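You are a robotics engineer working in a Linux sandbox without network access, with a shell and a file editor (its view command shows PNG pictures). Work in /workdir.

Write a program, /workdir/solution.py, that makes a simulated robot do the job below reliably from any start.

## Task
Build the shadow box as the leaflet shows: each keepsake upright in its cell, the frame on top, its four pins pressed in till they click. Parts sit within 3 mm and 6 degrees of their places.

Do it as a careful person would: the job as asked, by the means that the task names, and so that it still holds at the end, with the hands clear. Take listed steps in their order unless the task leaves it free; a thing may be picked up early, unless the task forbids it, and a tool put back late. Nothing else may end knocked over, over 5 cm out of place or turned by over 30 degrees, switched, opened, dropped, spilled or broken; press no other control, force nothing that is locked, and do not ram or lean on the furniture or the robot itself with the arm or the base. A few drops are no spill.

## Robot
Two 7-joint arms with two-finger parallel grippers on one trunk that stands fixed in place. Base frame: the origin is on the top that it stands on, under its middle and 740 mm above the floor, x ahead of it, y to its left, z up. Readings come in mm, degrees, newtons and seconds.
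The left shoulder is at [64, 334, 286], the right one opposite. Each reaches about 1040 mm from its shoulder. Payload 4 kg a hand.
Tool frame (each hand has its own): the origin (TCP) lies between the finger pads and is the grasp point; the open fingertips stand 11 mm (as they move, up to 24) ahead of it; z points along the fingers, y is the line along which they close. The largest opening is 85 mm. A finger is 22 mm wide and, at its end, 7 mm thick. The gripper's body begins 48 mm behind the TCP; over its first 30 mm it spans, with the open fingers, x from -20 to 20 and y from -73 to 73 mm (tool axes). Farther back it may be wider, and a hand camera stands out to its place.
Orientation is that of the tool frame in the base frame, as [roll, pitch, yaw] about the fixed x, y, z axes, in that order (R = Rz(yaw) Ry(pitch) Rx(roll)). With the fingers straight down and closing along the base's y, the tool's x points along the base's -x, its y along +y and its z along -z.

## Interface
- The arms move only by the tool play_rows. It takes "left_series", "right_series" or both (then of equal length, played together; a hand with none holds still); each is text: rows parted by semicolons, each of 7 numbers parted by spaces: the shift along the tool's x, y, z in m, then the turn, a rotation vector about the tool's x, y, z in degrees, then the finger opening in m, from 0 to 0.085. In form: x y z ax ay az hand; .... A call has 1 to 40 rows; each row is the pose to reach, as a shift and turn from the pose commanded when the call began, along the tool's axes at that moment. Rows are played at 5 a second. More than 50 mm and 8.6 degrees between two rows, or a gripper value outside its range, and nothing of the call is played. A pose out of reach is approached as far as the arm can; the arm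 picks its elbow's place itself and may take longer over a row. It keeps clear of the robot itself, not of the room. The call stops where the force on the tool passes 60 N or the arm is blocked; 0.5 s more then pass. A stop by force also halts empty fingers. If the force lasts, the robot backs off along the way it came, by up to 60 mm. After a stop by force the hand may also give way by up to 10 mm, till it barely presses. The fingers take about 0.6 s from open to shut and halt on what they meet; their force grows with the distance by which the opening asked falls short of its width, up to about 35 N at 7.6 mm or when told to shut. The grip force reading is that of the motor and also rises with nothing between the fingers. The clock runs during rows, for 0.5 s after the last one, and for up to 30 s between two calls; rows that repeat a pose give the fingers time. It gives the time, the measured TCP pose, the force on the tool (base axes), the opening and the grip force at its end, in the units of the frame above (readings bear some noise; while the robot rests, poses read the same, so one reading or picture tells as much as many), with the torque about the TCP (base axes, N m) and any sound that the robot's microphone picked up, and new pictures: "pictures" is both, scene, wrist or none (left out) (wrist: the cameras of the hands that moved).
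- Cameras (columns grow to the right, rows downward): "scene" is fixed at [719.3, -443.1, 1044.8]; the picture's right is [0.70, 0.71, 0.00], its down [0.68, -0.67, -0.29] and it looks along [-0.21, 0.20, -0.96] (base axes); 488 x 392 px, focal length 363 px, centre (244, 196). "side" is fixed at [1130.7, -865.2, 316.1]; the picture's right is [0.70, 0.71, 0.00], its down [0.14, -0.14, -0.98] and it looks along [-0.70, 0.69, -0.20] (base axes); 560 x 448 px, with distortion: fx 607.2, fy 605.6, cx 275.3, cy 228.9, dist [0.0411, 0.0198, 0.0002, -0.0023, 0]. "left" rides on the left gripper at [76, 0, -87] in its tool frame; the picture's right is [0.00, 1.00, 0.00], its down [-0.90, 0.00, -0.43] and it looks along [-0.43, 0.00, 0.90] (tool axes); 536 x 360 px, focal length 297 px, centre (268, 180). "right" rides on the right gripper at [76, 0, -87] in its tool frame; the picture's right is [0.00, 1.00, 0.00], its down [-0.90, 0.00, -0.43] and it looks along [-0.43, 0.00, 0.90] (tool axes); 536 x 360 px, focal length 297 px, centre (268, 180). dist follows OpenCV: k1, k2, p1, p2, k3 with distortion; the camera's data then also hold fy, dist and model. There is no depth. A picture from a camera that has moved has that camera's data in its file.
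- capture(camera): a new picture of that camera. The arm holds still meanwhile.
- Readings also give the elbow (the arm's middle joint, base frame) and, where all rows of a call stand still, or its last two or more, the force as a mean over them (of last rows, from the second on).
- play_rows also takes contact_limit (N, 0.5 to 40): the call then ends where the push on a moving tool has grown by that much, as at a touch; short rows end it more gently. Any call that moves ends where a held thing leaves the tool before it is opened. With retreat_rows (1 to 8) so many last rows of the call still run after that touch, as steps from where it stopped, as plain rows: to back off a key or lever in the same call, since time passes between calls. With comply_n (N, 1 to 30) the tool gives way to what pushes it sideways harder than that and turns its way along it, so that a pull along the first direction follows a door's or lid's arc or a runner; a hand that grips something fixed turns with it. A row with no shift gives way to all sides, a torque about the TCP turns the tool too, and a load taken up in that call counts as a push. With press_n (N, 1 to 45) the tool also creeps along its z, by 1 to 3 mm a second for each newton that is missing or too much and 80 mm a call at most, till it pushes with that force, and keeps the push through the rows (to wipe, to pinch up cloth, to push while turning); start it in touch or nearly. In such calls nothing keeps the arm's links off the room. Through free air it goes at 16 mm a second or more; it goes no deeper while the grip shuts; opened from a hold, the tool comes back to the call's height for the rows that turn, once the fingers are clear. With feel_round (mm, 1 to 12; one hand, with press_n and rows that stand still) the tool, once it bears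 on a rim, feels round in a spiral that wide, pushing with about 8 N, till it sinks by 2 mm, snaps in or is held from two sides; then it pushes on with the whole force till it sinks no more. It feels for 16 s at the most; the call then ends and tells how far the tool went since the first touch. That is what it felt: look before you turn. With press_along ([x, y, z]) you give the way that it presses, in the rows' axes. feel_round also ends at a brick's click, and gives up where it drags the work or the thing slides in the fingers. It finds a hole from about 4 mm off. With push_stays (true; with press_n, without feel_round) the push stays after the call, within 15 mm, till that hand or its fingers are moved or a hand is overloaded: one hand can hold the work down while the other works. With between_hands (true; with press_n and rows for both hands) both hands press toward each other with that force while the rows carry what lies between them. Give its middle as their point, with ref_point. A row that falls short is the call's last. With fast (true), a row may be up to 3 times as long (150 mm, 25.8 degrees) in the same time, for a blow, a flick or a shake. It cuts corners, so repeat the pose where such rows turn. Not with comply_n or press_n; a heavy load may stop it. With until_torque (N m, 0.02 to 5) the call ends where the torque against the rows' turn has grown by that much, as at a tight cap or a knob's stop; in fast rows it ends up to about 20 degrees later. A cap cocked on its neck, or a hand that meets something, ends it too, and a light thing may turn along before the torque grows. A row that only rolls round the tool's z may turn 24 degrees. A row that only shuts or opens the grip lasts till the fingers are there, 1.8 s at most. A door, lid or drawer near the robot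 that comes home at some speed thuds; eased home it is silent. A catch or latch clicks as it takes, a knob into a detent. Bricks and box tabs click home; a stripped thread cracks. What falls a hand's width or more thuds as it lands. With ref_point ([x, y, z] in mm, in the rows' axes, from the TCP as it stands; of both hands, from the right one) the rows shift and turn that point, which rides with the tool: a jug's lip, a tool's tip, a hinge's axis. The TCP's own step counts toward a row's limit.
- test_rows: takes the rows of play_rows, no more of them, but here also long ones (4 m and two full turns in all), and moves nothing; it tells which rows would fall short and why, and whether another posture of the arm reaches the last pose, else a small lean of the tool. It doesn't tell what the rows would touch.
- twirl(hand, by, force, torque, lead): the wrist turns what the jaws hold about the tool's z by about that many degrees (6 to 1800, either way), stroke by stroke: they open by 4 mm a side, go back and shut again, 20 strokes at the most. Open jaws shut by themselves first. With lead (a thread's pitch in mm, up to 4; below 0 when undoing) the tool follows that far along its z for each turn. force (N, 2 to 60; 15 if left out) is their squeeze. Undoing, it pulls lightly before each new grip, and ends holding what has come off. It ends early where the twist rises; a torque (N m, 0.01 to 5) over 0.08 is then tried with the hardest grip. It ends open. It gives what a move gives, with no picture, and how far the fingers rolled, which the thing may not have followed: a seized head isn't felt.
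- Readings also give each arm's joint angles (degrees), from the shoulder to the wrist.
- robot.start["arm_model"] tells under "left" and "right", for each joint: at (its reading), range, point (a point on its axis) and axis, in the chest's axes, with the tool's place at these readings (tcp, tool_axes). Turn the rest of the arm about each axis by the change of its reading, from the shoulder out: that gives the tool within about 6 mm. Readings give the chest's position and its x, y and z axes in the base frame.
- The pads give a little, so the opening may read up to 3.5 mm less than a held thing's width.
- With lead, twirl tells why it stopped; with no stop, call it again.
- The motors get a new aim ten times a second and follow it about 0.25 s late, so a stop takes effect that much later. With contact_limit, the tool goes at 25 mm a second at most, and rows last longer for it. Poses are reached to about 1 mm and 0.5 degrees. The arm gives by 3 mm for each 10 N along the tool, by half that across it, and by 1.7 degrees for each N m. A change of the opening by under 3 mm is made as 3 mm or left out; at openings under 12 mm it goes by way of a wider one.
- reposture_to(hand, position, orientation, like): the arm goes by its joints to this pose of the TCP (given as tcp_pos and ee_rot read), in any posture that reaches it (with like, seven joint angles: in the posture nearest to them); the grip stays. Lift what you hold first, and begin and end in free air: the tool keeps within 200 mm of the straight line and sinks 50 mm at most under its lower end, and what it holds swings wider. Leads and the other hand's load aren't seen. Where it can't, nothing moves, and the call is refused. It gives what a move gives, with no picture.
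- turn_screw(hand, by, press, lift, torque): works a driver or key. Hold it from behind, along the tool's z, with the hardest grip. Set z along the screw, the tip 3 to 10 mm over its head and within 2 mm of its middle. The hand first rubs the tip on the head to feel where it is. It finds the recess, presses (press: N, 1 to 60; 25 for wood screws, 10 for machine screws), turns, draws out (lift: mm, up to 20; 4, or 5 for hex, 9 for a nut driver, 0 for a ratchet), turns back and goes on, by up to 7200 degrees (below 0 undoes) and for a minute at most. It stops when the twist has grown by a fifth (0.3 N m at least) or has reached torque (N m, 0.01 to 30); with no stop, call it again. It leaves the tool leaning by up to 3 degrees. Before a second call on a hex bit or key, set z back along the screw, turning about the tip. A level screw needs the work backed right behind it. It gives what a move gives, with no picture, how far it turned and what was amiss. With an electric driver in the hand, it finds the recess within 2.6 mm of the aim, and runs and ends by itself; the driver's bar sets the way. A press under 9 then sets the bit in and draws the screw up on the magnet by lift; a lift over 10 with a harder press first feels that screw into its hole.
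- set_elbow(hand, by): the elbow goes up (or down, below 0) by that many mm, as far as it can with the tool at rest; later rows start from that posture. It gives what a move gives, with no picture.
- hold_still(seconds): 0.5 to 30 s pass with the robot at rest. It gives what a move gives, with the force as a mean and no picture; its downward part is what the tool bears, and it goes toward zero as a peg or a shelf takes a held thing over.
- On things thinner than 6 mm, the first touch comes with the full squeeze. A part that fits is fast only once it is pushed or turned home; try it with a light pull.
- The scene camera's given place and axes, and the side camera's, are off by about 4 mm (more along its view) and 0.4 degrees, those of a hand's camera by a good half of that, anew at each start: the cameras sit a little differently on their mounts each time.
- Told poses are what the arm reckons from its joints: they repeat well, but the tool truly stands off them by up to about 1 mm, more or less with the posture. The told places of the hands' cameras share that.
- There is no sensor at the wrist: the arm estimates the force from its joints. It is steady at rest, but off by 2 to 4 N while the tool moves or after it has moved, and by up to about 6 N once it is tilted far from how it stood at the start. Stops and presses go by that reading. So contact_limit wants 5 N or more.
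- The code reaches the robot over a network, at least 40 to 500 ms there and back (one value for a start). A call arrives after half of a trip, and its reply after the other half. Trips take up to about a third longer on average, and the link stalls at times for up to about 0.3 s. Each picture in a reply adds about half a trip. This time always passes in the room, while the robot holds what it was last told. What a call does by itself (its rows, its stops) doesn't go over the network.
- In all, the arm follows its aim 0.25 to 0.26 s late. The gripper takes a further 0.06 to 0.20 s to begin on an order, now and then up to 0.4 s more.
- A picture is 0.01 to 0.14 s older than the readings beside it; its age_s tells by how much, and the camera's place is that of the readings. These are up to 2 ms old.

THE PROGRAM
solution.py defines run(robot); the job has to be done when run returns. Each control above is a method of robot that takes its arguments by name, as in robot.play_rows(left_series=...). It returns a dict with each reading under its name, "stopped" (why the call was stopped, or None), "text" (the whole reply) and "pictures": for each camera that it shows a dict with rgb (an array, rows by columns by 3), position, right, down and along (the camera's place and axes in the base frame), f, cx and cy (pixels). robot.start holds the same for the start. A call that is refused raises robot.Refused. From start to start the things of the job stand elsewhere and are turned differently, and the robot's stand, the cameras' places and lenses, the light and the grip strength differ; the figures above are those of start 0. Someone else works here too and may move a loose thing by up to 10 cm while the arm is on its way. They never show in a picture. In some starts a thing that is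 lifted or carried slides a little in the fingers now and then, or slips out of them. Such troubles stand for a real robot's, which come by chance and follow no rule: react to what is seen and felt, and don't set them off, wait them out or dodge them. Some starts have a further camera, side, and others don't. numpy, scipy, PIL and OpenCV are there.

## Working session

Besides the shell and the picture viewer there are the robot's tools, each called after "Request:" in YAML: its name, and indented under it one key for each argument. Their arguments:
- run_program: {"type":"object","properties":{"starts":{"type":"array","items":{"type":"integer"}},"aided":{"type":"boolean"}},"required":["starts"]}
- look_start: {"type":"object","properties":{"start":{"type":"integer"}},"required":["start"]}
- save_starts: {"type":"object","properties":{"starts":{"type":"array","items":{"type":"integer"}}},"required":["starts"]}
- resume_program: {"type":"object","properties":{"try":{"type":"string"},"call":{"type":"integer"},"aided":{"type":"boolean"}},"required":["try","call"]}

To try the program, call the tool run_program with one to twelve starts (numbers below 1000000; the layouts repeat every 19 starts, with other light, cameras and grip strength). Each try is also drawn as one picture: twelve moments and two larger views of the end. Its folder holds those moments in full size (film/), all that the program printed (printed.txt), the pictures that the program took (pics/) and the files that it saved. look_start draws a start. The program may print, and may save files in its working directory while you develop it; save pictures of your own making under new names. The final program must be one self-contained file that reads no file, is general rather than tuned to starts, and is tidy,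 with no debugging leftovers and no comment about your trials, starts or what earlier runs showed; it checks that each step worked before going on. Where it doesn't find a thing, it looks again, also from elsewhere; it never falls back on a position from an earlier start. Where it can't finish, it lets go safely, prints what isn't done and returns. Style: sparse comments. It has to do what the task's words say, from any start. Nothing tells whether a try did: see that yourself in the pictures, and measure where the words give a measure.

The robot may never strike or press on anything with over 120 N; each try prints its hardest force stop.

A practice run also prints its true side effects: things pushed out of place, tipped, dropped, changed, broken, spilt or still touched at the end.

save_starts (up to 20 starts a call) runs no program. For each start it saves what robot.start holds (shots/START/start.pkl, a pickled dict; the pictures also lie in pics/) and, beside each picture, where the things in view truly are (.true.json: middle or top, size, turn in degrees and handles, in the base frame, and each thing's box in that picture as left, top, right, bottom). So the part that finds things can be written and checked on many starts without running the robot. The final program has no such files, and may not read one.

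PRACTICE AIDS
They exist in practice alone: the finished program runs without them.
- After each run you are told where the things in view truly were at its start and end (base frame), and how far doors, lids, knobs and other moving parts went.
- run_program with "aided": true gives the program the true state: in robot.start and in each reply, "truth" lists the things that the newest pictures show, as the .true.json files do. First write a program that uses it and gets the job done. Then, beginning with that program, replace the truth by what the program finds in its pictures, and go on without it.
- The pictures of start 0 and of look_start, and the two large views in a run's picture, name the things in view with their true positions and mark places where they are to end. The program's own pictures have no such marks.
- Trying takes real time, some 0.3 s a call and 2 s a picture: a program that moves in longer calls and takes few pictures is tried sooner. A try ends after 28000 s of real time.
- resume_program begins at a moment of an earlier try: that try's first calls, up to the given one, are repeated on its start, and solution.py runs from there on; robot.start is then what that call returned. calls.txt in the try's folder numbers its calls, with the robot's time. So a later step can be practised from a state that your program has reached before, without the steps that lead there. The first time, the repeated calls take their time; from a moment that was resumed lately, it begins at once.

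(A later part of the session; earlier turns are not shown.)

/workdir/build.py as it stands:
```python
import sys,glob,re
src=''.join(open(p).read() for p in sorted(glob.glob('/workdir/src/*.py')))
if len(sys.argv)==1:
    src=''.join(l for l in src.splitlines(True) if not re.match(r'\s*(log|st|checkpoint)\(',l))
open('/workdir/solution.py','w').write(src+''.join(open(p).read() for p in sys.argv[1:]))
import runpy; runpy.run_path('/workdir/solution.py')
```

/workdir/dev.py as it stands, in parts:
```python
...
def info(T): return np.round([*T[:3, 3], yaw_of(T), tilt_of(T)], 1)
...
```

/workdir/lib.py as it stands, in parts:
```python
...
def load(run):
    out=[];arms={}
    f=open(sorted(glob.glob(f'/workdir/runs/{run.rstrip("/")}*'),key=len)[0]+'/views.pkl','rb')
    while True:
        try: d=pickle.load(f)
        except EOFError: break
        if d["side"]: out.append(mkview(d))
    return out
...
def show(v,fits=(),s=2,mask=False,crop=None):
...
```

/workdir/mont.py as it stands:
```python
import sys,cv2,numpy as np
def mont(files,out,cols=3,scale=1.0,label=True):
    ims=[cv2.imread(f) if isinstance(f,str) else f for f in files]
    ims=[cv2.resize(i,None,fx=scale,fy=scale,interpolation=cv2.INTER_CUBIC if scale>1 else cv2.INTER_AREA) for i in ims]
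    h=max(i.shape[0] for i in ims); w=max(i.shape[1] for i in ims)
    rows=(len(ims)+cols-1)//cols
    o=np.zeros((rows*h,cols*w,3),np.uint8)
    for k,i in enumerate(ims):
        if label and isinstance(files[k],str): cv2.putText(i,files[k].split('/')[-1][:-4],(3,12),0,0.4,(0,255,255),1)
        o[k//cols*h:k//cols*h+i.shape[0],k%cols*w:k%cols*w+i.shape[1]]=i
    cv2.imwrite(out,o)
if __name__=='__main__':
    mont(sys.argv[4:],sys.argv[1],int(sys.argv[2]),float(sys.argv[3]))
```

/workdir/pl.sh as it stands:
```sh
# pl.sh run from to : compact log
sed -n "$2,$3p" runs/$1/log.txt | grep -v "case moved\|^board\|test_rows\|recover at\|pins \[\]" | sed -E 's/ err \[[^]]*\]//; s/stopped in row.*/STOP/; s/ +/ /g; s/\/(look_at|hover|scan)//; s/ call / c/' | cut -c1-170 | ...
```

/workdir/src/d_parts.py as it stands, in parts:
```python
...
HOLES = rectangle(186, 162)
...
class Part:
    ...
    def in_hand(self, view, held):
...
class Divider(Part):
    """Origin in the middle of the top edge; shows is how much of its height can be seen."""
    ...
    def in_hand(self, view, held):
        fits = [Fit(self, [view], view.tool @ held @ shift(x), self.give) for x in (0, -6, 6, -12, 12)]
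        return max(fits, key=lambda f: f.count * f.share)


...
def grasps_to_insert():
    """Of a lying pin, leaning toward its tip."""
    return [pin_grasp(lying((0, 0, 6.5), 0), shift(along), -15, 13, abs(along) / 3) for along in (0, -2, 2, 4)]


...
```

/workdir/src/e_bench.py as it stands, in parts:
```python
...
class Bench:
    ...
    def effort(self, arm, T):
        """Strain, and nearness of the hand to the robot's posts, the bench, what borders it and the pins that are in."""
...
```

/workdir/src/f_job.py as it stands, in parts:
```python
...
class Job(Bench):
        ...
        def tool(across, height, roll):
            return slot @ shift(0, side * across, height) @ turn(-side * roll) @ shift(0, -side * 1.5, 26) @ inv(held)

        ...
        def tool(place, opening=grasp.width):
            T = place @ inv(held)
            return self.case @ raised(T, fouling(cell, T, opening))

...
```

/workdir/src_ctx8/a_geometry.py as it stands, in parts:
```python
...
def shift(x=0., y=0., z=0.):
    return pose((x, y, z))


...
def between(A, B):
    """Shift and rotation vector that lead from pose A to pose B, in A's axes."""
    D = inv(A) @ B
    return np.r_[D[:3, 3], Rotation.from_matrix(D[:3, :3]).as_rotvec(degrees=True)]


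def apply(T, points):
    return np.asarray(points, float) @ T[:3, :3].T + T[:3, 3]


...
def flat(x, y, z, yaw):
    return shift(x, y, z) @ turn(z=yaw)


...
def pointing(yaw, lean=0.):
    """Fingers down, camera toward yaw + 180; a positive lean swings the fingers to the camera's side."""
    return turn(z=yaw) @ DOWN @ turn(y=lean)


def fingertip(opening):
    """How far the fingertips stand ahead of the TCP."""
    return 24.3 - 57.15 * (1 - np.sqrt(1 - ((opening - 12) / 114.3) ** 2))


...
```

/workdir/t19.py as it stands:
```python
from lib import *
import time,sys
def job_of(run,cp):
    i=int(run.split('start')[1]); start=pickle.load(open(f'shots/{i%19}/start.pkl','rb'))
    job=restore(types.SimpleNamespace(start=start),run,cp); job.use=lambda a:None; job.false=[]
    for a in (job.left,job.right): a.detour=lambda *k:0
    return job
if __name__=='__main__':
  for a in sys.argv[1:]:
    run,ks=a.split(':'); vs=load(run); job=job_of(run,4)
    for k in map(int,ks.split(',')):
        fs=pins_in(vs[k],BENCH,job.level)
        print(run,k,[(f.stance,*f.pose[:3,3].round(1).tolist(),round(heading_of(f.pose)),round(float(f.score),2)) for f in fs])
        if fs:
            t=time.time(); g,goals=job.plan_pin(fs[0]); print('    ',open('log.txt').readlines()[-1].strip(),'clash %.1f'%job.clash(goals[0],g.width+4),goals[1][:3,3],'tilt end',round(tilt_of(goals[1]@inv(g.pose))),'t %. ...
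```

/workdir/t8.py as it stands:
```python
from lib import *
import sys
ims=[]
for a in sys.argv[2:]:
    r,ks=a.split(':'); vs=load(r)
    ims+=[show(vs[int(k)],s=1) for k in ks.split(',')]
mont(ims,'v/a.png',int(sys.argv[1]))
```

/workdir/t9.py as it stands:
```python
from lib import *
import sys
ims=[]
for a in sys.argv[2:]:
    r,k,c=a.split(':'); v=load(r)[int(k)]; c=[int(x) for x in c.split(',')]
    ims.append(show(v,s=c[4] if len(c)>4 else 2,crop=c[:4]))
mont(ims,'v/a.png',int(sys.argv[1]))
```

Request:
resume_program:
  try: "048_start60"
  call: 363

```text
start 60: the program ran to its end; ended at 796 s after 49 calls; force stops 0; side effects: none; picture: runs/050_start60/film.png
truly, at the start (base frame, mm): keepsake case middle [497.0, -237.0, 18.0], turned -7.0 degrees; lighthouse tile middle [248.0, -205.0, 19.0], turned -3.0 degrees; star tile middle [333.0, -128.0, 17.0], turned 0.0 degrees; boat tile middle [163.0, -282.0, 18.0], turned 3.0 degrees; compass tile middle [113.0, -130.0, 15.0], turned 41.0 degrees; heart tile middle [335.0, -316.0, 18.0], turned 1.0 degrees; bottle tile middle [152.0, 10.0, 10.0], turned 28.0 degrees; house tile middle [248.0, -282.0, 18.0], turned 1.0 degrees; photo tile middle [333.0, -205.0, 17.0], turned -3.0 degrees; spool tile middle [163.0, -205.0, 20.0], turned 0.0 degrees; long divider middle [747.0, -343.0, 17.0], turned 0.0 degrees; short divider middle [747.0, -277.0, 17.0], turned 0.0 degrees; long divider middle [747.0, -310.0, 17.0], turned 0.0 degrees; short divider middle [747.0, -244.0, 17.0], turned 0.0 degrees; glazed frame middle [749.0, -95.0, 20.0], turned -1.0 degrees; corner pin middle [193.0, -129.0, 14.0], turned -35.0 degrees
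truly, at the end (base frame, mm): keepsake case middle [495.0, -240.0, 18.0], turned -7.0 degrees; lighthouse tile middle [443.0, -183.0, 17.0], turned -7.0 degrees; star tile middle [501.0, -190.0, 15.0], turned -6.0 degrees; boat tile middle [559.0, -197.0, 16.0], turned -7.0 degrees; compass tile middle [438.0, -232.0, 15.0], turned -6.0 degrees; heart tile middle [495.0, -239.0, 16.0], turned -7.0 degrees; bottle tile middle [553.0, -247.0, 16.0], turned -7.0 degrees; house tile middle [432.0, -282.0, 16.0], turned -7.0 degrees; photo tile middle [489.0, -291.0, 15.0], turned -7.0 degrees; spool tile middle [163.0, -206.0, 20.0], turned 0.0 degrees; long divider middle [498.0, -215.0, 19.0], turned -7.0 degrees; short divider middle [524.0, -243.0, 19.0], turned 83.0 degrees; long divider middle [492.0, -265.0, 19.0], turned -7.0 degrees; short divider middle [466.0, -236.0, 19.0], turned 83.0 degrees; glazed frame middle [749.0, -98.0, 20.0], turned -1.0 degrees; corner pin middle [193.0, -129.0, 15.0], turned -35.0 degrees
24.2 (27.9, 0.0, []) (24.1, 2.6, [])
23.9 (27.9, 0.6, []) (24.1, 3.5, [])
23.6 (27.5, 0.7, []) (24.1, 4.0, [])
23.4 (26.5, 0.1, []) (24.1, 1.4, [])
23.2 (26.9, 0.0, []) (24.1, 0.4, [])
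23.0 (26.9, 0.0, []) (23.5, 2.9, [])
22.8 (26.5, 0.0, []) (23.5, 4.7, [])
22.6 (26.5, 0.1, []) (23.5, 4.6, [])
22.4 (26.5, 0.1, []) (23.5, 4.2, [])
22.2 (26.5, 0.0, []) (23.5, 4.5, [])
22.0 (26.5, 0.1, []) (23.5, 4.3, [])
fast 36.4 (22.4, 0.1, []) slow 36.4 26.5 (22.4, 0.0, [])
fast 36.4 (22.4, 0.1, []) slow 36.4 26.5 (22.4, 0.0, [])
fast 36.4 (22.4, 0.0, []) slow 36.4 26.5 (22.4, 0.0, [])
fast 36.4 (22.4, 0.0, []) slow 36.4 26.5 (22.4, 0.0, [])
fast 36.4 (22.4, 0.1, []) slow 36.4 26.5 (22.4, 0.1, [])
```

```bash
cd /workdir; cat > exp.py <<'E'

def run(robot):
    def g(w, n=3):
        r = robot.play_rows(right_series='; '.join(['0 0 0 0 0 0 %.5f' % (w / 1e3)] * n))
        return r['right_grip_width'], r['right_grip_force'], [l[:60] for l in r['text'].split('\n') if 'heard' in l or 'stopped' in l]
    for ask in (22.6, 22.6, 22.6, 22.2, 21.8, 21.4, 21., 20.5, 20):
        print('%.1f' % ask, g(36)[0], g(26), g(ask), g(ask, 10))
E
python3 build.py dev.py exp.py
```

```text
(no output)
```

Request:
resume_program:
  try: "048_start60"
  call: 363

```text
start 60: the program ran to its end; ended at 793 s after 36 calls; force stops 0; side effects: sb spool is still touched; picture: runs/051_start60/film.png
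truly, at the start (base frame, mm): keepsake case middle [497.0, -237.0, 18.0], turned -7.0 degrees; lighthouse tile middle [248.0, -205.0, 19.0], turned -3.0 degrees; star tile middle [333.0, -128.0, 17.0], turned 0.0 degrees; boat tile middle [163.0, -282.0, 18.0], turned 3.0 degrees; compass tile middle [113.0, -130.0, 15.0], turned 41.0 degrees; heart tile middle [335.0, -316.0, 18.0], turned 1.0 degrees; bottle tile middle [152.0, 10.0, 10.0], turned 28.0 degrees; house tile middle [248.0, -282.0, 18.0], turned 1.0 degrees; photo tile middle [333.0, -205.0, 17.0], turned -3.0 degrees; spool tile middle [163.0, -205.0, 20.0], turned 0.0 degrees; long divider middle [747.0, -343.0, 17.0], turned 0.0 degrees; short divider middle [747.0, -277.0, 17.0], turned 0.0 degrees; long divider middle [747.0, -310.0, 17.0], turned 0.0 degrees; short divider middle [747.0, -244.0, 17.0], turned 0.0 degrees; glazed frame middle [749.0, -95.0, 20.0], turned -1.0 degrees; corner pin middle [193.0, -129.0, 14.0], turned -35.0 degrees
truly, at the end (base frame, mm): keepsake case middle [495.0, -240.0, 18.0], turned -7.0 degrees; lighthouse tile middle [443.0, -183.0, 17.0], turned -7.0 degrees; star tile middle [501.0, -190.0, 15.0], turned -6.0 degrees; boat tile middle [559.0, -197.0, 16.0], turned -7.0 degrees; compass tile middle [438.0, -232.0, 15.0], turned -6.0 degrees; heart tile middle [495.0, -239.0, 16.0], turned -7.0 degrees; bottle tile middle [553.0, -247.0, 16.0], turned -7.0 degrees; house tile middle [432.0, -282.0, 16.0], turned -7.0 degrees; photo tile middle [489.0, -291.0, 15.0], turned -7.0 degrees; spool tile middle [163.0, -206.0, 20.0], turned 0.0 degrees; long divider middle [498.0, -215.0, 19.0], turned -7.0 degrees; short divider middle [524.0, -243.0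, 19.0], turned 83.0 degrees; long divider middle [492.0, -265.0, 19.0], turned -7.0 degrees; short divider middle [466.0, -236.0, 19.0], turned 83.0 degrees; glazed frame middle [749.0, -98.0, 20.0], turned -1.0 degrees; corner pin middle [193.0, -129.0, 15.0], turned -35.0 degrees
22.6 36.0 (25.8, 0.7, []) (23.5, 8.3, []) (23.5, 8.5, [])
22.6 36.0 (25.8, 0.0, []) (24.1, 2.2, []) (24.1, 2.6, [])
22.6 36.4 (26.5, 0.0, []) (23.5, 3.7, []) (23.5, 3.9, [])
22.2 36.4 (26.5, 0.1, []) (23.5, 4.6, []) (23.5, 4.3, [])
21.8 36.4 (26.5, 0.2, []) (23.5, 6.6, []) (23.5, 6.1, [])
21.4 36.0 (25.8, 0.0, []) (23.5, 8.5, []) (23.5, 8.9, [])
21.0 36.0 (25.8, 0.1, []) (23.5, 9.9, []) (23.5, 9.7, [])
20.5 36.0 (25.8, 0.1, []) (23.5, 13.1, []) (23.5, 13.2, [])
20.0 36.4 (25.5, 0.1, []) (23.5, 14.1, []) (23.5, 14.2, [])
```

```bash
cd /workdir; n=$(grep -n "STEP a pin" runs/048_start66/log.txt | sed -n 4p | cut -d: -f1); ./pl.sh 048_start66 $n 900 | head -70
```

```text
STEP a pin 1029.60
 plan left 6.14 1.00 13.00
 #83 look_at_pin l c518 close [('lying', 105.4, -154.0, 6.4, -57, 0.78)]
 plan left 5.75 0.75 13.00
 #84 take_pin l c522 two views [ 1.19 -0.2 -0.12 -0.06 -0.92 -0. ] 0.82
 gripped at [ 101.1 -147.2 25.5] F [ 1.4 0. -0.3] w 12.90 
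 laid at [ 311.7 -216.1 33.7] F [ 3. -1.6 2.4] w 12.90 
 plan right 4.02 0.00 13
 #85 look_at_pin r c539 close [('lying', 303.2, -222.4, 14.4, -180, 0.87)]
 plan right 5.01 0.00 13
 #86 take_pin r c545 two views [-0.13 -0.11 -0.05 0.01 -2.09 -0. ] 0.85
 gripped at [ 314.8 -222.6 34.2] F [-0.4 0. 0.5] w 12.90 
 elbow right [-35.3 44. -51.6 113.3 0.1 36.1 28.6]
 elbow right [-36.6 76.7 -49.8 92.6 -43.5 42. 135.9]
 #87 insert_pin r c555 in hand [-0.08 0.8 -0.19 0.18 1.31 -0. ] 0.93 41.00 12.90
 hole [-0.05 0.1 ] 1.00 9.00
 peck 0.9 at [ 591.3 -102.5 77.1] F [-1.2 -0.5 3.4] w 12.90 STOP
 peck 1.4 at [ 591.5 -102.6 76.4] F [-2.5 0.1 4.3] w 12.90 STOP
 peck -1.1 at [ 591.2 -100.1 78.2] F [-0.9 0.4 1.6] w 12.90 STOP
 peck 0.0 at [ 590.9 -104.5 77.1] F [-0.8 0.5 3.1] w 12.90 STOP
 peck -1.0 at [ 588.5 -102.5 78.1] F [-1.4 -0.2 2.4] w 12.90 STOP
 peck 0.0 at [ 592.6 -103. 77.1] F [-1.6 -1. 2.3] w 12.90 STOP
 peck -0.9 at [590.6 -98.8 78. ] F [-1.4 -0.3 0.9] w 12.90 STOP
 peck -0.6 at [ 590. -107. 77.7] F [-1.1 -0.1 0.6] w 12.90 STOP
 #88 insert_pin r c581 in hand [-0.61 0.15 0.19 -0.2 -1.59 -0. ] 0.96 45.00 12.90
 hole [-0.15 -0.18] 1.00 9.00
 peck -2.0 at [ 590.6 -103.4 79.3] F [-1.8 0.7 3.4] w 12.90 STOP
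 peck 0.9 at [ 590. -104.8 79.1] F [-1.6 0.6 2.7] w 12.90 STOP
 peck 0.2 at [ 590.7 -102.6 79.6] F [-0.9 0.2 2.4] w 12.90 STOP
 peck 0.8 at [ 590.1 -106.6 79. ] F [-1.4 -0.4 1.6] w 12.90 STOP
 peck 0.3 at [ 588.3 -103.5 79.5] F [-0.5 0.1 2.4] w 12.90 STOP
 peck 1.1 at [ 592.6 -104.4 78.7] F [-1.9 -0.2 1.5] w 12.90 STOP
 peck 0.7 at [590.9 -99.7 79.1] F [-0.9 -0.5 1.3] w 12.90 STOP
 peck 0.1 at [ 590.1 -108.2 79.7] F [-2.1 0.3 2.4] w 12.90 STOP
 #89 insert_pin r c607 in hand [-0.12 0.03 -0.1 -0.11 -0.07 -0. ] 0.96 45.00 12.90
 hole [ 0.51 -0. ] 1.00 9.00
 peck -1.9 at [ 590.5 -102.3 79.2] F [-1.3 1.6 1.9] w 12.90 STOP
 peck 0.7 at [ 591. -104.2 79.2] F [-1.7 0.8 2.4] w 12.90 STOP
 peck 0.9 at [ 591.1 -102.7 79. ] F [-1.2 0.3 2.3] w 12.90 STOP
 peck 0.6 at [ 590.7 -106.7 79.3] F [-1.8 -0.4 2.3] w 12.90 STOP
 peck 0.6 at [ 588.6 -104.9 79.3] F [-0.8 -0.9 3.4] w 12.90 STOP
 peck 1.0 at [ 593.1 -105.2 78.9] F [-1. -0.9 2. ] w 12.90 STOP
 peck 0.2 at [ 591.5 -100.8 79.7] F [-1. -0.5 2.2] w 12.90 STOP
 peck 0.4 at [ 590.5 -109.8 79.5] F [-0.9 -0.1 3.5] w 12.90 STOP
SETBACK a pin it does not go into its hole 
STEP a pin 1253.20
 #90 pin_views r c640pins [('lying', 305.0, -222.0, 14.0, -180, 0.54)]
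 plan right 7.04 0.00 13
 #91 look_at_pin r c644 close [('lying', 304.4, -221.4, 14.3, -179, 0.88)]
 plan right 8.01 0.00 13
 #92 take_pin r c650 two views [-0.03 0.01 -0.06 0.02 -2.64 0. ] 0.83
 gripped at [ 316. -220.8 34.3] F [-1.1 1.7 1.8] w 12.90 
 elbow right [-43.4 88.6 -68.1 93.2 -10.5 32.3 110.4]
 #93 insert_pin r c659 in hand [-0.16 0.41 -0.12 -0.16 0.97 -0. ] 0.95 41.00 12.90
 hole [-0.11 0.42] 1.00 11.00
 peck -0.1 at [ 591. -102.5 77.9] F [-3. 0.6 2.1] w 12.90 STOP
 peck 1.1 at [ 590.9 -102.7 77.5] F [-2.1 -0.6 0.4] w 12.90 STOP
 peck 0.3 at [591.6 -99.9 77.9] F [-2. -0.6 1.2] w 12.90 STOP
 peck 1.3 at [ 591.2 -103.8 76.9] F [-2.5 0.6 1.5] w 12.90 STOP
 peck 0.1 at [ 589.4 -102.3 78.1] F [-1.3 0.1 0.3] w 12.90 STOP
 peck 0.6 at [ 594.2 -102.3 77.6] F [-2. -0.6 0.6] w 12.90 STOP
 peck 0.6 at [592.9 -97.7 77.6] F [-2.6 -0.1 1.3] w 12.90 STOP
 peck 0.8 at [ 591.4 -105.6 77.4] F [-1.6 0.2 2.2] w 12.90 STOP
 #94 insert_pin r c685 in hand [-0.63 -0. 0.16 0.14 -0.86 -0. ] 0.96 47.00 12.90
 hole [ 0.31 -0.36] 1.00 11.00
 peck -1.5 at [ 592. -103. 78.9] F [-1.2 -0.4 1.2] w 12.90 STOP
 peck 1.0 at [ 592.2 -104.3 78.6] F [-1.3 -0.6 2.4] w 12.90 STOP
 peck 1.0 at [ 592.2 -102. 78.3] F [-1.6 0.1 2.1] w 12.90 STOP
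 peck 0.8 at [ 591.2 -106.3 78.5] F [-1.7 0.2 1.4] w 12.90 STOP
 peck 0.5 at [ 589.8 -104.4 78.8] F [-0.6 0.1 2.4] w 12.90 STOP
```

```bash
cd /workdir; awk '$1>=551 && $1<=562 || $1>=578 && $1<=586' runs/048_start66/trace.txt | cut -c1-270; ./pl.sh 048_start66 1 900 | grep -A4 "insert_pin" | head -24;  rm -f v/a.png; python3 t8.py 3 048_start66:87,88,89,93,94,95
```

```text
551 1115.2 right at [ 433.2 -171.6  120.9] rot [-150.2, -14.9, 31.6] q [-13.4  33.4 -16.6 114.3 -35.9  43.5  63.3] F [-0.9  0.  -0.1] w 12.9 ['right hand out of reach, approached as far as the arm can: row 1']
552 1118.5 right at [ 591.4 -103.3  121.3] rot [179.8, -76.8, 83.2] q [-36.6  76.7 -49.8  92.6 -43.5  42.  135.9] F [-1.6 -0.9  0.4] w 12.9 []
553 1120.9 right at [ 591.4 -103.3  121.4] rot [179.8, -76.7, 83.1] q [-15.6  63.4 -11.5  93.6 -77.   69.8 154.3] F [-1.8  0.3  1.3] w 12.9 ['right hand out of reach, approached as far as the arm can: row 1']
554 1121.8 right at [ 592.3 -103.7   92.9] rot [179.6, -76.8, 83.4] q [-15.7  67.2 -11.6  92.  -77.   69.4 156.6] F [-2.  -1.1  1.9] w 12.9 []
556 1123.4 right at [ 591.1 -103.1   83.5] rot [-177.9, -75.4, 80.9] q [-15.2  67.3 -11.2  92.1 -76.9  68.3 156.2] F [-1.3 -0.6  2.1] w 12.9 []
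557 1126.3 right at [ 591.3 -102.5   77.1] rot [-178.4, -74.9, 81.0] q [-15.   67.7 -11.2  92.2 -77.2  67.5 156.7] F [-1.2 -0.5  3.4] w 12.9 ["stopped in row 10 (right hand): the force on the tool changed by as much as was asked; the commanded pose now lies on the row's
558 1127.4 right at [ 591.  -103.    81.5] rot [-178.2, -75.1, 80.9] q [-15.2  67.3 -11.3  92.4 -77.1  67.8 156.4] F [-1.3 -0.1  1. ] w 12.9 []
559 1128.3 right at [ 590.8 -102.7   82.6] rot [-178.2, -75.1, 80.9] q [-15.2  67.2 -11.3  92.5 -77.1  67.8 156.4] F [-1.2  0.   1.3] w 12.9 []
560 1131.0 right at [ 591.5 -102.6   76.4] rot [-178.6, -74.4, 81.0] q [-15.   67.5 -11.2  92.5 -77.3  67.  156.8] F [-2.5  0.1  4.3] w 12.9 ["stopped in row 10 (right hand): the force on the tool changed by as much as was asked; the commanded pose now lies on the row's
561 1132.1 right at [ 590.9 -102.7   80.7] rot [-178.9, -75.4, 81.8] q [-15.4  67.7 -11.5  92.  -76.8  68.  156.6] F [-0.8  0.6  0.9] w 12.9 []
562 1133.0 right at [ 591.4 -100.4   82.1] rot [-178.9, -75.4, 81.9] q [-15.2  67.6 -11.6  92.  -76.9  67.9 156.5] F [-0.9 -0.1  1. ] w 12.9 []
578 1158.0 right at [ 590.  -107.    77.7] rot [-178.4, -75.1, 81.2] q [-16.2  68.  -12.1  92.1 -76.   67.3 156.5] F [-1.1 -0.1  0.6] w 12.9 ["stopped in row 8 (right hand): the force on the tool changed by as much as was asked; the commanded pose now lies on the row's 
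579 1159.1 right at [ 589.8 -106.7   82.2] rot [-178.4, -75.1, 81.3] q [-16.2  67.4 -12.2  92.4 -76.   67.4 156.2] F [-1.6  0.3  0.3] w 12.9 []
580 1160.0 right at [ 590.1 -102.5   91.9] rot [-178.5, -75.1, 81.4] q [-15.9  66.2 -12.5  92.9 -76.2  67.1 155.5] F [-1.1  0.1  0.5] w 12.9 []
582 1161.7 right at [ 590.3 -103.8   82.2] rot [-179.4, -76.6, 82.2] q [-16.6  68.5 -12.9  92.  -76.3  67.9 157.2] F [-1.  -0.7  0.5] w 12.9 []
583 1163.9 right at [ 590.6 -103.4   79.3] rot [-179.2, -76.2, 81.8] q [-16.5  68.6 -12.9  92.1 -76.4  67.4 157.3] F [-1.8  0.7  3.4] w 12.9 ["stopped in row 8 (right hand): the force on the tool changed by as much as was asked; the commanded pose now lies on the row's 
584 1165.0 right at [ 590.4 -103.8   83.4] rot [179.8, -76.8, 82.8] q [-16.8  68.4 -13.2  92.2 -76.4  67.8 157.5] F [-1.7  0.2  0.3] w 12.9 []
585 1165.9 right at [ 589.9 -105.4   84.9] rot [179.6, -76.8, 83.0] q [-16.9  68.2 -13.1  92.4 -76.3  67.9 157.5] F [-1.1  0.4  0.6] w 12.9 []
586 1168.7 right at [ 590.  -104.8   79.1] rot [179.5, -76.1, 82.9] q [-16.7  68.5 -13.1  92.4 -76.5  67.1 157.8] F [-1.6  0.6  2.7] w 12.9 ["stopped in row 10 (right hand): the force on the tool changed by as much as was asked; the commanded pose now lies on the row's 
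 #68 insert_pin r c392 in hand [-0.54 0.4 0.09 -0.65 1.82 -0. ] 0.74 35.43 12.90
 hole [-0.47 0.93] 1.00 9.00
 peck 5.5 at [ 603.5 -265.4 72.5] F [-1.6 -0.5 3.3] w 12.90 
 in 11.9 at [ 603.7 -265.3 66.1] F [-2.8 0.2 4.6] w 12.90 
 elbow right [ 30.8 47.7 44.2 81.8 -37.7 66. 7.6]
--
 #74 insert_pin r c452 in hand [-0.31 1.24 -0.06 1.15 0.83 -0. ] 0.93 42.91 12.90
 hole [0.29 1.76] 1.00 11.00
 peck 4.9 at [ 425. -269.7 73.2] F [0.1 1.3 0.8] w 12.90 
 in 11.8 at [ 424.9 -269.7 66.3] F [0.2 0.3 4. ] w 12.90 
 elbow right [ 44.3 36.6 60. 115.6 -45.3 62.3 -60.2]
--
 #81 insert_pin r c500 in hand [-0.22 0.74 -0.05 0.5 -1.14 -0. ] 0.93 41.00 12.90
 hole [0.47 0.41] 1.00 10.00
 peck 5.0 at [ 418. -107.6 73.1] F [-1.8 0.3 1.6] w 12.90 
 in 11.9 at [ 417.9 -107.6 66.2] F [-1.6 -0.3 3.6] w 12.90 
 #82 press_pin r c508 pressed -0.7 at [408.5 -91.4 82.5] F [-4.9 -1.4 16.5] w 0.00 ['heard: snap']
--
 #87 insert_pin r c555 in hand [-0.08 0.8 -0.19 0.18 1.31 -0. ] 0.93 41.00 12.90
 hole [-0.05 0.1 ] 1.00 9.00
 peck 0.9 at [ 591.3 -102.5 77.1] F [-1.2 -0.5 3.4] w 12.90 STOP
 peck 1.4 at [ 591.5 -102.6 76.4] F [-2.5 0.1 4.3] w 12.90 STOP
 peck -1.1 at [ 591.2 -100.1 78.2] F [-0.9 0.4 1.6] w 12.90 STOP
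--
```

View /workdir/v/a.png

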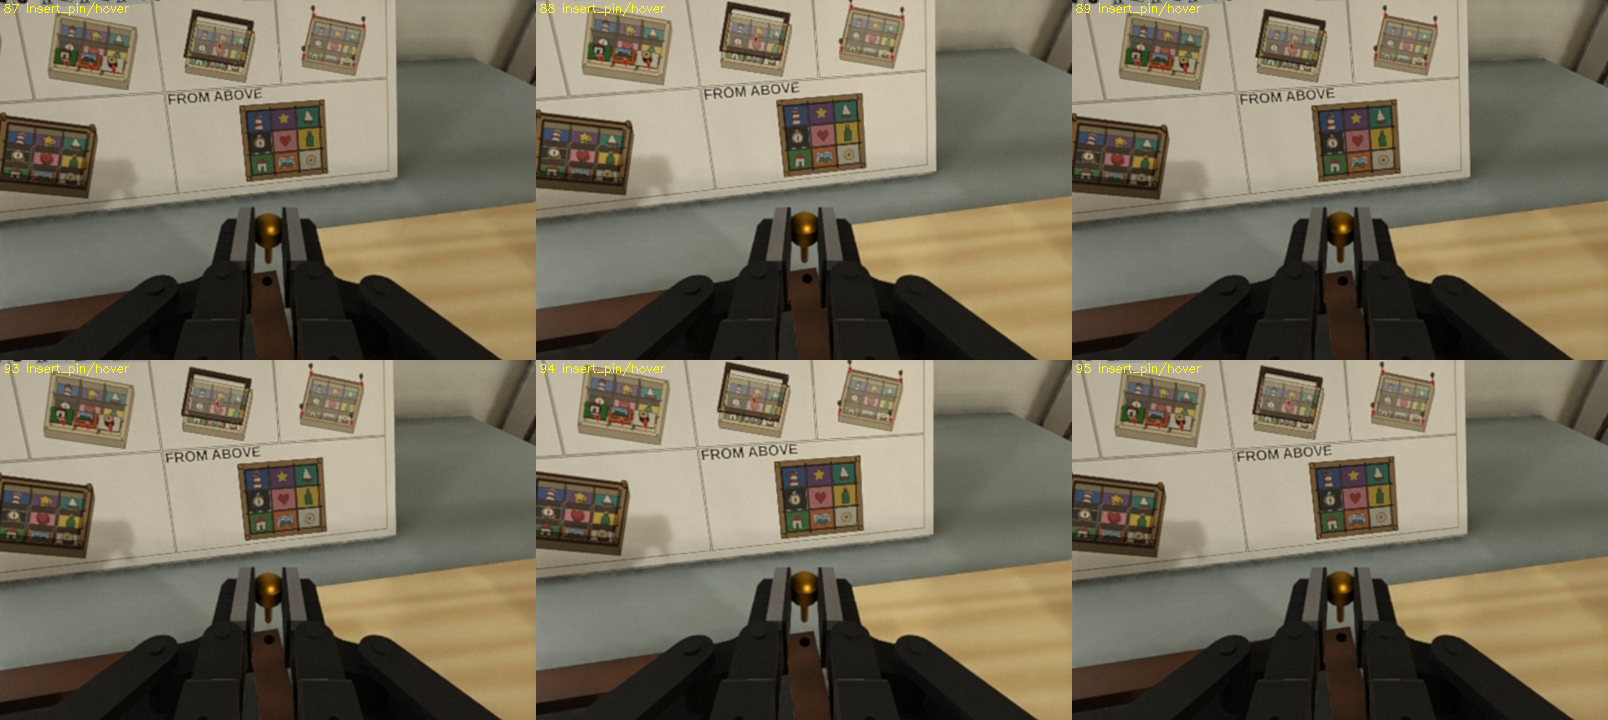

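```bash
cd /workdir; cat t20.py | head -30; cat > t22.py <<'E'
import sys
sys.argv, args = sys.argv[:1], sys.argv[1:]
from t20 import *
for r in args:
    job = job_of(r, 4)
    print(r, info(job.case))
    g = grasps_to_insert()[0]
    for k in range(4):
        row = []
        for a in range(0, 360, 10):
            T = job.case @ flat(*HOLES[k], 22, a) @ g.pose
            job.pinned = []
            c = job.effort(job.right, T)
            if c < np.inf:
                job.pinned = [j for j in range(4) if j != k]
                row.append((round(np.degrees(np.arctan2(T[1,2], T[0,2]))), round(c, 1), round(job.effort(job.right, T) - c, 1)))
        print('  ', apply(job.case, (*HOLES[k], 0))[:2].round(), ' '.join('%d:%.1f%s' % (a, c, '+%.1f' % h if h else '') for a, c, h in sorted(row) if c < 3))
E
python3 t22.py 048_start66 048_start58 048_start68
```

```text
from t19 import *
for run in sys.argv[1:]:
    vs=load(run); job=job_of(run,4); out=[]
    for k,v in enumerate(vs):
        if 'look_at_pin' not in v.name: continue
        c=v.point_at(np.array([268,130]),14)
        fs=[f for f in pins_in(v,around(shift(*c),25),job.footing) if f.score>.55]
        if fs:
            f=fs[0]
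            try: g,goals=job.plan_pin(f)
            except Setback: out.append(f"{k} OUT {f.pose[:3,3]}"); continue
            cl=job.clash(goals[0],g.width+4)
            out.append(f"{k}:{f.stance[0]}{f.score:.2f} z{f.pose[2,3]:.0f} w{g.width:.0f} c{g.cost:.0f}"+(f" CL{cl:.1f}" if cl else ''))
    print(run,' | '.join(out))
048_start66 [ 504.1 -169.3   36.     2.5    0. ]
   [ 415. -254.] -118:0.9 -108:1.8+0.1 -98:2.3+2.9 -88:2.5+4.1 -78:2.4+2.9 -38:1.4 -28:1.9 52:1.8 62:1.3 102:0.9 112:0.7 122:0.6 132:0.5
   [ 601. -246.] -88:2.3+4.1 -78:2.1+2.9 -68:1.6+0.1 -58:1.1 -48:1.6 72:1.1 82:0.6 92:0.3 102:0.2
   [593. -84.] 82:1.3+2.9 92:0.6+4.1 102:0.4+2.9 112:0.3+0.1
   [408. -92.] 82:1.7+2.9 112:1.1+0.1 122:0.7 132:0.4 142:0.2+0.6
048_start58 [ 576.9 -190.2   36.    91.4    0. ]
   [ 660. -281.] -79:0.9+1.5 -59:0.8 -49:1.5+0.6 51:2.0 61:1.2 71:0.6 81:0.4 91:0.3
   [656. -95.] 71:1.5 81:0.8+1.5 91:0.6+2.7 111:1.3
   [494. -99.] 101:0.9+1.5 111:0.5 121:0.2 131:0.1+0.6
   [ 498. -285.] -109:0.0 -99:0.6+1.5 -89:0.9+2.7 -79:1.0+1.5 -69:1.1 -39:1.7 51:1.8 81:1.1 91:0.7 101:0.4 111:0.1
048_start68 [ 519.4 -207.5   36.   100.3    0. ]
   [ 616. -285.] -80:0.7+2.7 -70:0.5+1.5 -60:1.0 -50:1.7 60:1.6 70:1.0 80:0.4 90:0.3 100:0.2
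   [ 583. -102.] 80:1.5 90:0.8+1.5 100:0.4+2.7 110:0.3+1.5 120:0.2
   [ 423. -130.] -20:2.0 70:1.7 110:1.0+1.5 120:0.6 130:0.4 140:0.3+0.6
   [ 456. -313.] -120:0.3+0.6 -110:0.4 -100:0.5 -90:0.7+1.5 -80:1.0+2.7 -40:1.7 50:1.4 90:0.8 100:0.5 110:0.4 120:0.3
```

```bash
cd /workdir; n=$(grep -n "STEP a short" runs/048_start58/log.txt | sed -n 1p | cut -d: -f1); ./pl.sh 048_start58 1 400 | sed -n '/STEP a long/,/STEP the lighth/p' | grep -v "rocked\|eased" | cut -c1-130 | awk 'NR<62 || /SETBACK|STEP|down/'
```

```text
STEP a long divider 84.80
 #14 find_divider r c47dividers [(157, array([ 782.3, -249. , 30. , -2.4, 0.2])), (157, array([ 781. , -281.8, 30. , -2.4, 0.1])),
 #15 fit_divider r c50 seen [ 0.68 -0.73 0.01 0. -0.01 0.2 ] 0.60 44.68
 gripped at [ 786.9 -315.8 41.2] F [-0.7 0.1 1.1] w 2.80 
 elbow right [ 61.4 48.8 52.1 97.9 -20.9 56.1 -94.4]
 #16 square_up r c58 on wall 0.3 at [ 480.7 -191.3 74. ] F [ 0.8 -0.8 2. ] w 2.80 STOP
 #17 fit_divider r c64 in hand [-2.06 0.31 -0. 0.03 0. 0.07] 0.98 32.48 2.80
 entered at [ 535.6 -192.6 69.9] F [ 1.9 -1.4 -0.4] w 2.80 
 down 0.0 at [ 535.4 -192. 43.3] F [ 0.1 -0.4 2.3] w 2.80 
 cp 17 c70
STEP a long divider 131.50
 #18 find_divider r c74dividers [(157, array([ 782.8, -250. , 30. , -2.4, 0.1])), (157, array([ 781.4, -283. , 30. , -2.4, 0.1])),
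 #19 fit_divider r c77 seen [-0.05 -0.54 0. -0. 0. 0.15] 0.81 59.68
 gripped at [ 785.2 -349.8 42.2] F [2.1 1.3 0. ] w 2.80 
 #20 square_up r c84 on wall 0.8 at [ 642.7 -189.6 74.5] F [0.6 0.4 2.3] w 2.80 STOP
 #21 fit_divider r c90 in hand [-1.84 0.31 0. 0. -0. 0.07] 0.97 29.98 2.80
 entered at [ 588.6 -192.1 70. ] F [-0.9 0.3 0.7] w 2.80 
 down 0.3 at [ 587.9 -191.8 44.2] F [-0.8 -2.6 7.8] w 2.80 
 cp 16 c96
STEP a short divider 179.10
 #22 find_divider r c100dividers [(157, array([ 782.5, -250.4, 30. , -2.4, 0.1])), (157, array([ 781.3, -283.4, 30. , -2.3, 0. ]))
 #23 fit_divider r c103 seen [ 0.05 -0.24 0.01 -0.14 -0. 0.1 ] 0.68 54.19
 gripped at [ 777.6 -250.5 41.5] F [0.2 1.3 1.7] w 2.80 
 #24 square_up r c110 on wall 0.0 at [557.1 -91.5 73.7] F [ 0.7 -0.9 1.5] w 2.80 STOP
 #25 fit_divider r c116 in hand [-2.74 0.36 0. -0. -0. 0.04] 0.94 31.94 2.80
 entered at [ 561.6 -155.3 72. ] F [-0.3 -0.2 5.4] w 2.80 
 #26 square_up r c121 on wall -0.1 at [560.2 -91.5 73.2] F [-1.5 -0.8 2.1] w 2.80 STOP
 #27 fit_divider r c127 in hand [-0.01 0.02 -0. 0. 0. 0. ] 0.92 31.25 2.80
 entered at [ 561.5 -156.8 71.2] F [ 1.3 -0.7 4. ] w 2.80 
 #28 square_up r c132 on wall -0.1 at [559.7 -92.7 72.6] F [1. 1.4 2.1] w 2.80 STOP
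 #29 fit_divider r c138 in hand [ 0.05 0.11 -0. 0.07 0. -0.04] 0.92 30.50 2.80
 entered at [ 560.4 -156.7 70.1] F [-0.8 1. 5.7] w 2.80 
 #30 square_up r c143 on wall -0.0 at [559.1 -92.7 72.1] F [ 0.1 -1. 2.7] w 2.80 STOP
 #31 fit_divider r c149 in hand [-0.01 -0.04 -0. 0.07 0. 0.02] 0.88 29.20 2.80
 entered at [ 560.3 -158.1 70.2] F [-1.6 -0.1 3.8] w 2.80 
 #32 square_up r c154 on wall 0.1 at [559.2 -94.3 71.6] F [1. 1.8 1.5] w 2.80 STOP
 #33 fit_divider r c160 in hand [-0.7 0.11 -0.01 0.1 0. -0.05] 0.88 28.95 2.80
 entered at [ 561.4 -158.6 69.5] F [ 0.9 -0.1 5.6] w 2.80 
 #34 square_up r c165 on wall -0.0 at [559.7 -94.7 70.8] F [ 0. -0.1 0.6] w 2.80 STOP
 #35 fit_divider r c171 in hand [ 0.01 0.14 -0.01 0.09 0. -0.04] 0.85 28.05 2.80
 entered at [ 561.8 -160.2 69. ] F [ 1.2 -0.3 3.1] w 2.80 
SETBACK a short divider it does not go into its grooves 
STEP a short divider 318.60
 #36 find_divider r c181dividers [(157, array([ 781.2, -250.3, 30. , -2.4, 0.1])), (157, array([ 781.3, -283.2, 30. , -2.3, 0.1]))
 #37 fit_divider r c184 seen [-0.03 -0.56 0. 0. 0. -0.06] 0.69 53.21
 gripped at [ 776.4 -250.3 41.4] F [1.4 1.5 1. ] w 2.80 
 #38 square_up r c191 on wall -0.2 at [557.4 -94.2 73.5] F [ 0.8 -0.2 2. ] w 2.80 STOP
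 #39 fit_divider r c197 in hand [-1.65 0.33 0. -0.02 0. 0.05] 0.94 31.98 2.80
 entered at [ 560.9 -158.3 71.7] F [1. 2.5 5.2] w 2.80 
 #40 square_up r c202 on wall -0.1 at [559.3 -95. 72.8] F [1.3 0. 2.7] w 2.80 STOP
 #41 fit_divider r c208 in hand [-0.06 0.13 -0. 0.06 0. -0.03] 0.92 31.35 2.80
 entered at [ 560.5 -160.8 70.8] F [-1.2 -0.3 5.1] w 2.80 
 #42 square_up r c213 on wall -0.1 at [559.3 -96.6 72.2] F [ 0. 0. -0.8] w 2.80 STOP
 #43 fit_divider r c219 in hand [-0.05 0. -0. 0.07 0. 0.02] 0.88 30.02 2.80
 entered at [ 560.8 -159.4 70.4] F [-1.6 -0.9 5.5] w 2.80 
 #44 square_up r c224 on wall -0.0 at [559.5 -96.5 71.8] F [-1. -0.5 2. ] w 2.80 STOP
 #45 fit_divider r c230 in hand [-0.55 0.02 -0.01 0.09 0. 0.03] 0.90 30.44 2.80
 entered at [ 561.5 -161.6 69.8] F [-2.7 -0.4 4.8] w 2.80 
 #46 square_up r c235 on wall -0.0 at [559.7 -96.5 71.2] F [-0.3 2.1 2.2] w 2.80 STOP
 #47 fit_divider r c241 in hand [ 0.06 -0.03 -0.01 0.09 0. 0.02] 0.89 30.42 2.80
 entered at [ 561.8 -160.1 69.4] F [ 1.4 -0.4 6.4] w 2.80 
SETBACK a short divider it does not go into its grooves 
STEP a short divider 454.10
 down -0.2 at [ 560.1 -160.9 43.6] F [-0.6 0. 5.3] w 2.80 
STEP a short divider 497.20
SETBACK a short divider it does not go into its grooves 
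STEP a short divider 634.20
SETBACK a short divider it does not go into its grooves 
STEP a short divider 770.80
 down 0.0 at [ 562.3 -225.6 40.1] F [-0.5 1.2 1.7] w 2.80 STOP
STEP the lighthouse 906.40
```

```bash
cd /workdir; grep "calibrated" runs/048_start58/log.txt; sed -n '/STEP a short/,/STEP the lighth/p' runs/048_start58/log.txt | grep "case moved\|entered\|down" | cut -c1-140 | sed -n '1,12p;37,46p'; rm -f v/a.png; python3 t9.py 2 048_start58:25:120,0,420,260,2.5 048_start58:27:120,0,420,260,2.5
```

```text
calibrated [ 560.1 -181.3   36.    91.4    0. ] [-1.95 -2.77  0.57 -0.1   0.01 -0.13] [(1.0, 0.07), (1.0, 0.07), (1.0, 0.07), (1.0, 0.13)]
calibrated [ 560.8 -182.2   36.    91.4    0. ] [ 1.11  0.82 -0.82  0.06  0.   -0.11] [(1.0, 0.11), (1.0, 0.09), (1.0, 0.04), (0.99, 0.04)]
  case moved [-1.64 -2.26  0.3   0.03] 0.92 74.19 [0.07 0.2  0.05]
  case moved [-0.28  0.   -0.76 -0.09] 1.00 112.00 [0.07 0.05 0.03]
   entered at [ 561.6 -155.3   72. ] err [ 1.7 -0.2 -2.3 -0.1  0.7  0.1] F [-0.3 -0.2  5.4] w 2.80  
  case moved [ 0.6  -0.15  0.71 -0.04] 0.87 69.00 [0.07 0.2  0.06]
  case moved [ 0.32 -0.11 -0.45 -0.04] 1.00 116.00 [0.07 0.05 0.03]
   entered at [ 561.5 -156.8   71.2] err [ 1.4 -0.  -1.9  0.   0.9 -0.1] F [ 1.3 -0.7  4. ] w 2.80  
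  case moved [-1.23  0.9   0.18 -0.04] 0.92 70.54 [0.07 0.2  0.06]
  case moved [ 0.    0.16 -0.33 -0.1 ] 1.00 119.00 [0.07 0.05 0.03]
   entered at [ 560.4 -156.7   70.1] err [ 1.4  0.6 -1.5  0.   1.1  0.1] F [-0.8  1.   5.7] w 2.80  
  case moved [0.57 0.05 0.54 0.14] 0.87 67.00 [0.08 0.22 0.06]
  case moved [-0.35 -0.03 -0.6  -0.04] 1.00 108.00 [0.07 0.05 0.03]
   entered at [ 560.3 -158.1   70.2] err [ 1.8  0.1 -2.2  0.4  0.7  0. ] F [-1.6 -0.1  3.8] w 2.80  
  case moved [-0.76  0.65  0.43 -0.18] 0.90 74.00 [0.07 0.19 0.05]
  case moved [-0.08 -0.08 -0.59 -0.02] 1.00 123.00 [0.07 0.04 0.03]
   entered at [ 560.9 -160.2   70. ] err [ 0.5  0.1  0.1 -0.3  0.   0.1] F [-0.1  2.8 -1.1] w 2.80  
   down -0.2 at [ 560.1 -160.9   43.6] err [ 0.3  0.  -1.6 -0.3  0.   0.1] F [-0.6  0.   5.3] w 2.80  
  case moved [-0.12 -1.03  0.36 -0.07] 0.88 71.00 [0.07 0.2  0.06]
  case moved [-0.23 -0.63 -0.55  0.05] 1.00 133.00 [0.07 0.04 0.03]
   entered at [ 563.8 -219.1   71.2] err [ 1.9 -0.2 -2.1 -0.4  0.8  0.3] F [-1.1  1.3  4.8] w 2.80  
  case moved [ 0.66  0.17  0.69 -0.02] 0.90 70.00 [0.07 0.2  0.06]
  case moved [-0.29 -0.53 -0.47 -0.01] 1.00 131.00 [0.07 0.04 0.03]
   entered at [ 564. -221.   71.] err [ 1.9 -0.2 -2.5  0.2  0.6 -0.1] F [ 0.3 -0.3  4. ] w 2.80  Traceback (most recent call last):
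  File "/workdir/t9.py", line 5, in <module>
    r,k,c=a.split(':'); v=load(r)[int(k)]; c=[int(x) for x in c.split(',')]
                                              ~~~^^^
ValueError: invalid literal for int() with base 10: '2.5'
```

View /workdir/v/a.png

```text
The path /workdir/v/a.png does not exist. Please provide a valid path.
```

```bash
cd /workdir; cat > t23.py <<'E'
from lib import *
import sys,re
run=sys.argv[1]; vs=load(run); ims=[]
for k in map(int,sys.argv[2].split(',')):
    v=vs[k]; n=int(sys.argv[3])
    grasp = shift(n / 2 - 75, 0, -11) @ pointing(180, 20) @ shift(z=-fingertip(3))
    f=Divider(n).in_hand(v, inv(grasp))
    print(k, between(v.tool@inv(grasp), f.pose), f.share, f.count)
    ims.append(show(v,[f],4,False,(200,0,340,200)))
    ims.append(show(v,[],4,False,(200,0,340,200)))
mont(ims,'v/a.png',4)
E
rm -f v/a.png; python3 t23.py 048_start58 25 157; grep -n "def show" -A16 lib.py
```

```text
25 [-3.07  0.29  0.   -0.   -0.    0.05] 0.95487344 30.55595
17:def show(v,fits=(),s=2,mask=False,crop=None):
18-    im=cv2.resize(v.rgb.clip(0,255).astype(np.uint8)[...,::-1].copy(),None,fx=s,fy=s,interpolation=cv2.INTER_CUBIC).copy()
19-    if mask:
20-        m=cv2.resize(v.free,None,fx=s,fy=s,interpolation=0); cv2.drawContours(im,cv2.findContours(m,cv2.RETR_LIST,1)[0],-1,(255,0,255),1)
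21-    for f in fits:
22-        for m in f.marks:
23-            if m.view is v and len(m.points):
24-                e=m.errors(f.pose)[0]
25-                for p,ee,ss in zip(v.project(apply(f.pose,m.points)),e,m.strength):
26-                    cv2.circle(im,tuple(int(x) for x in (p+.5)*s),1,(0,255,0) if abs(ee)<.8 and ss>.5 else (0,0,255),-1)
27-    if crop is not None: im=im[int(crop[1]*s):int(crop[3]*s),int(crop[0]*s):int(crop[2]*s)].copy()
28-    cv2.putText(im,str(getattr(v,'name','')),(3,12),0,0.4,(0,255,255),1)
29-    return im
30-import json
31-def truth(i):
32-    seen={}
33-    for f in glob.glob(f'/workdir/shots/{i%19}/pics/*.true.json'):
```

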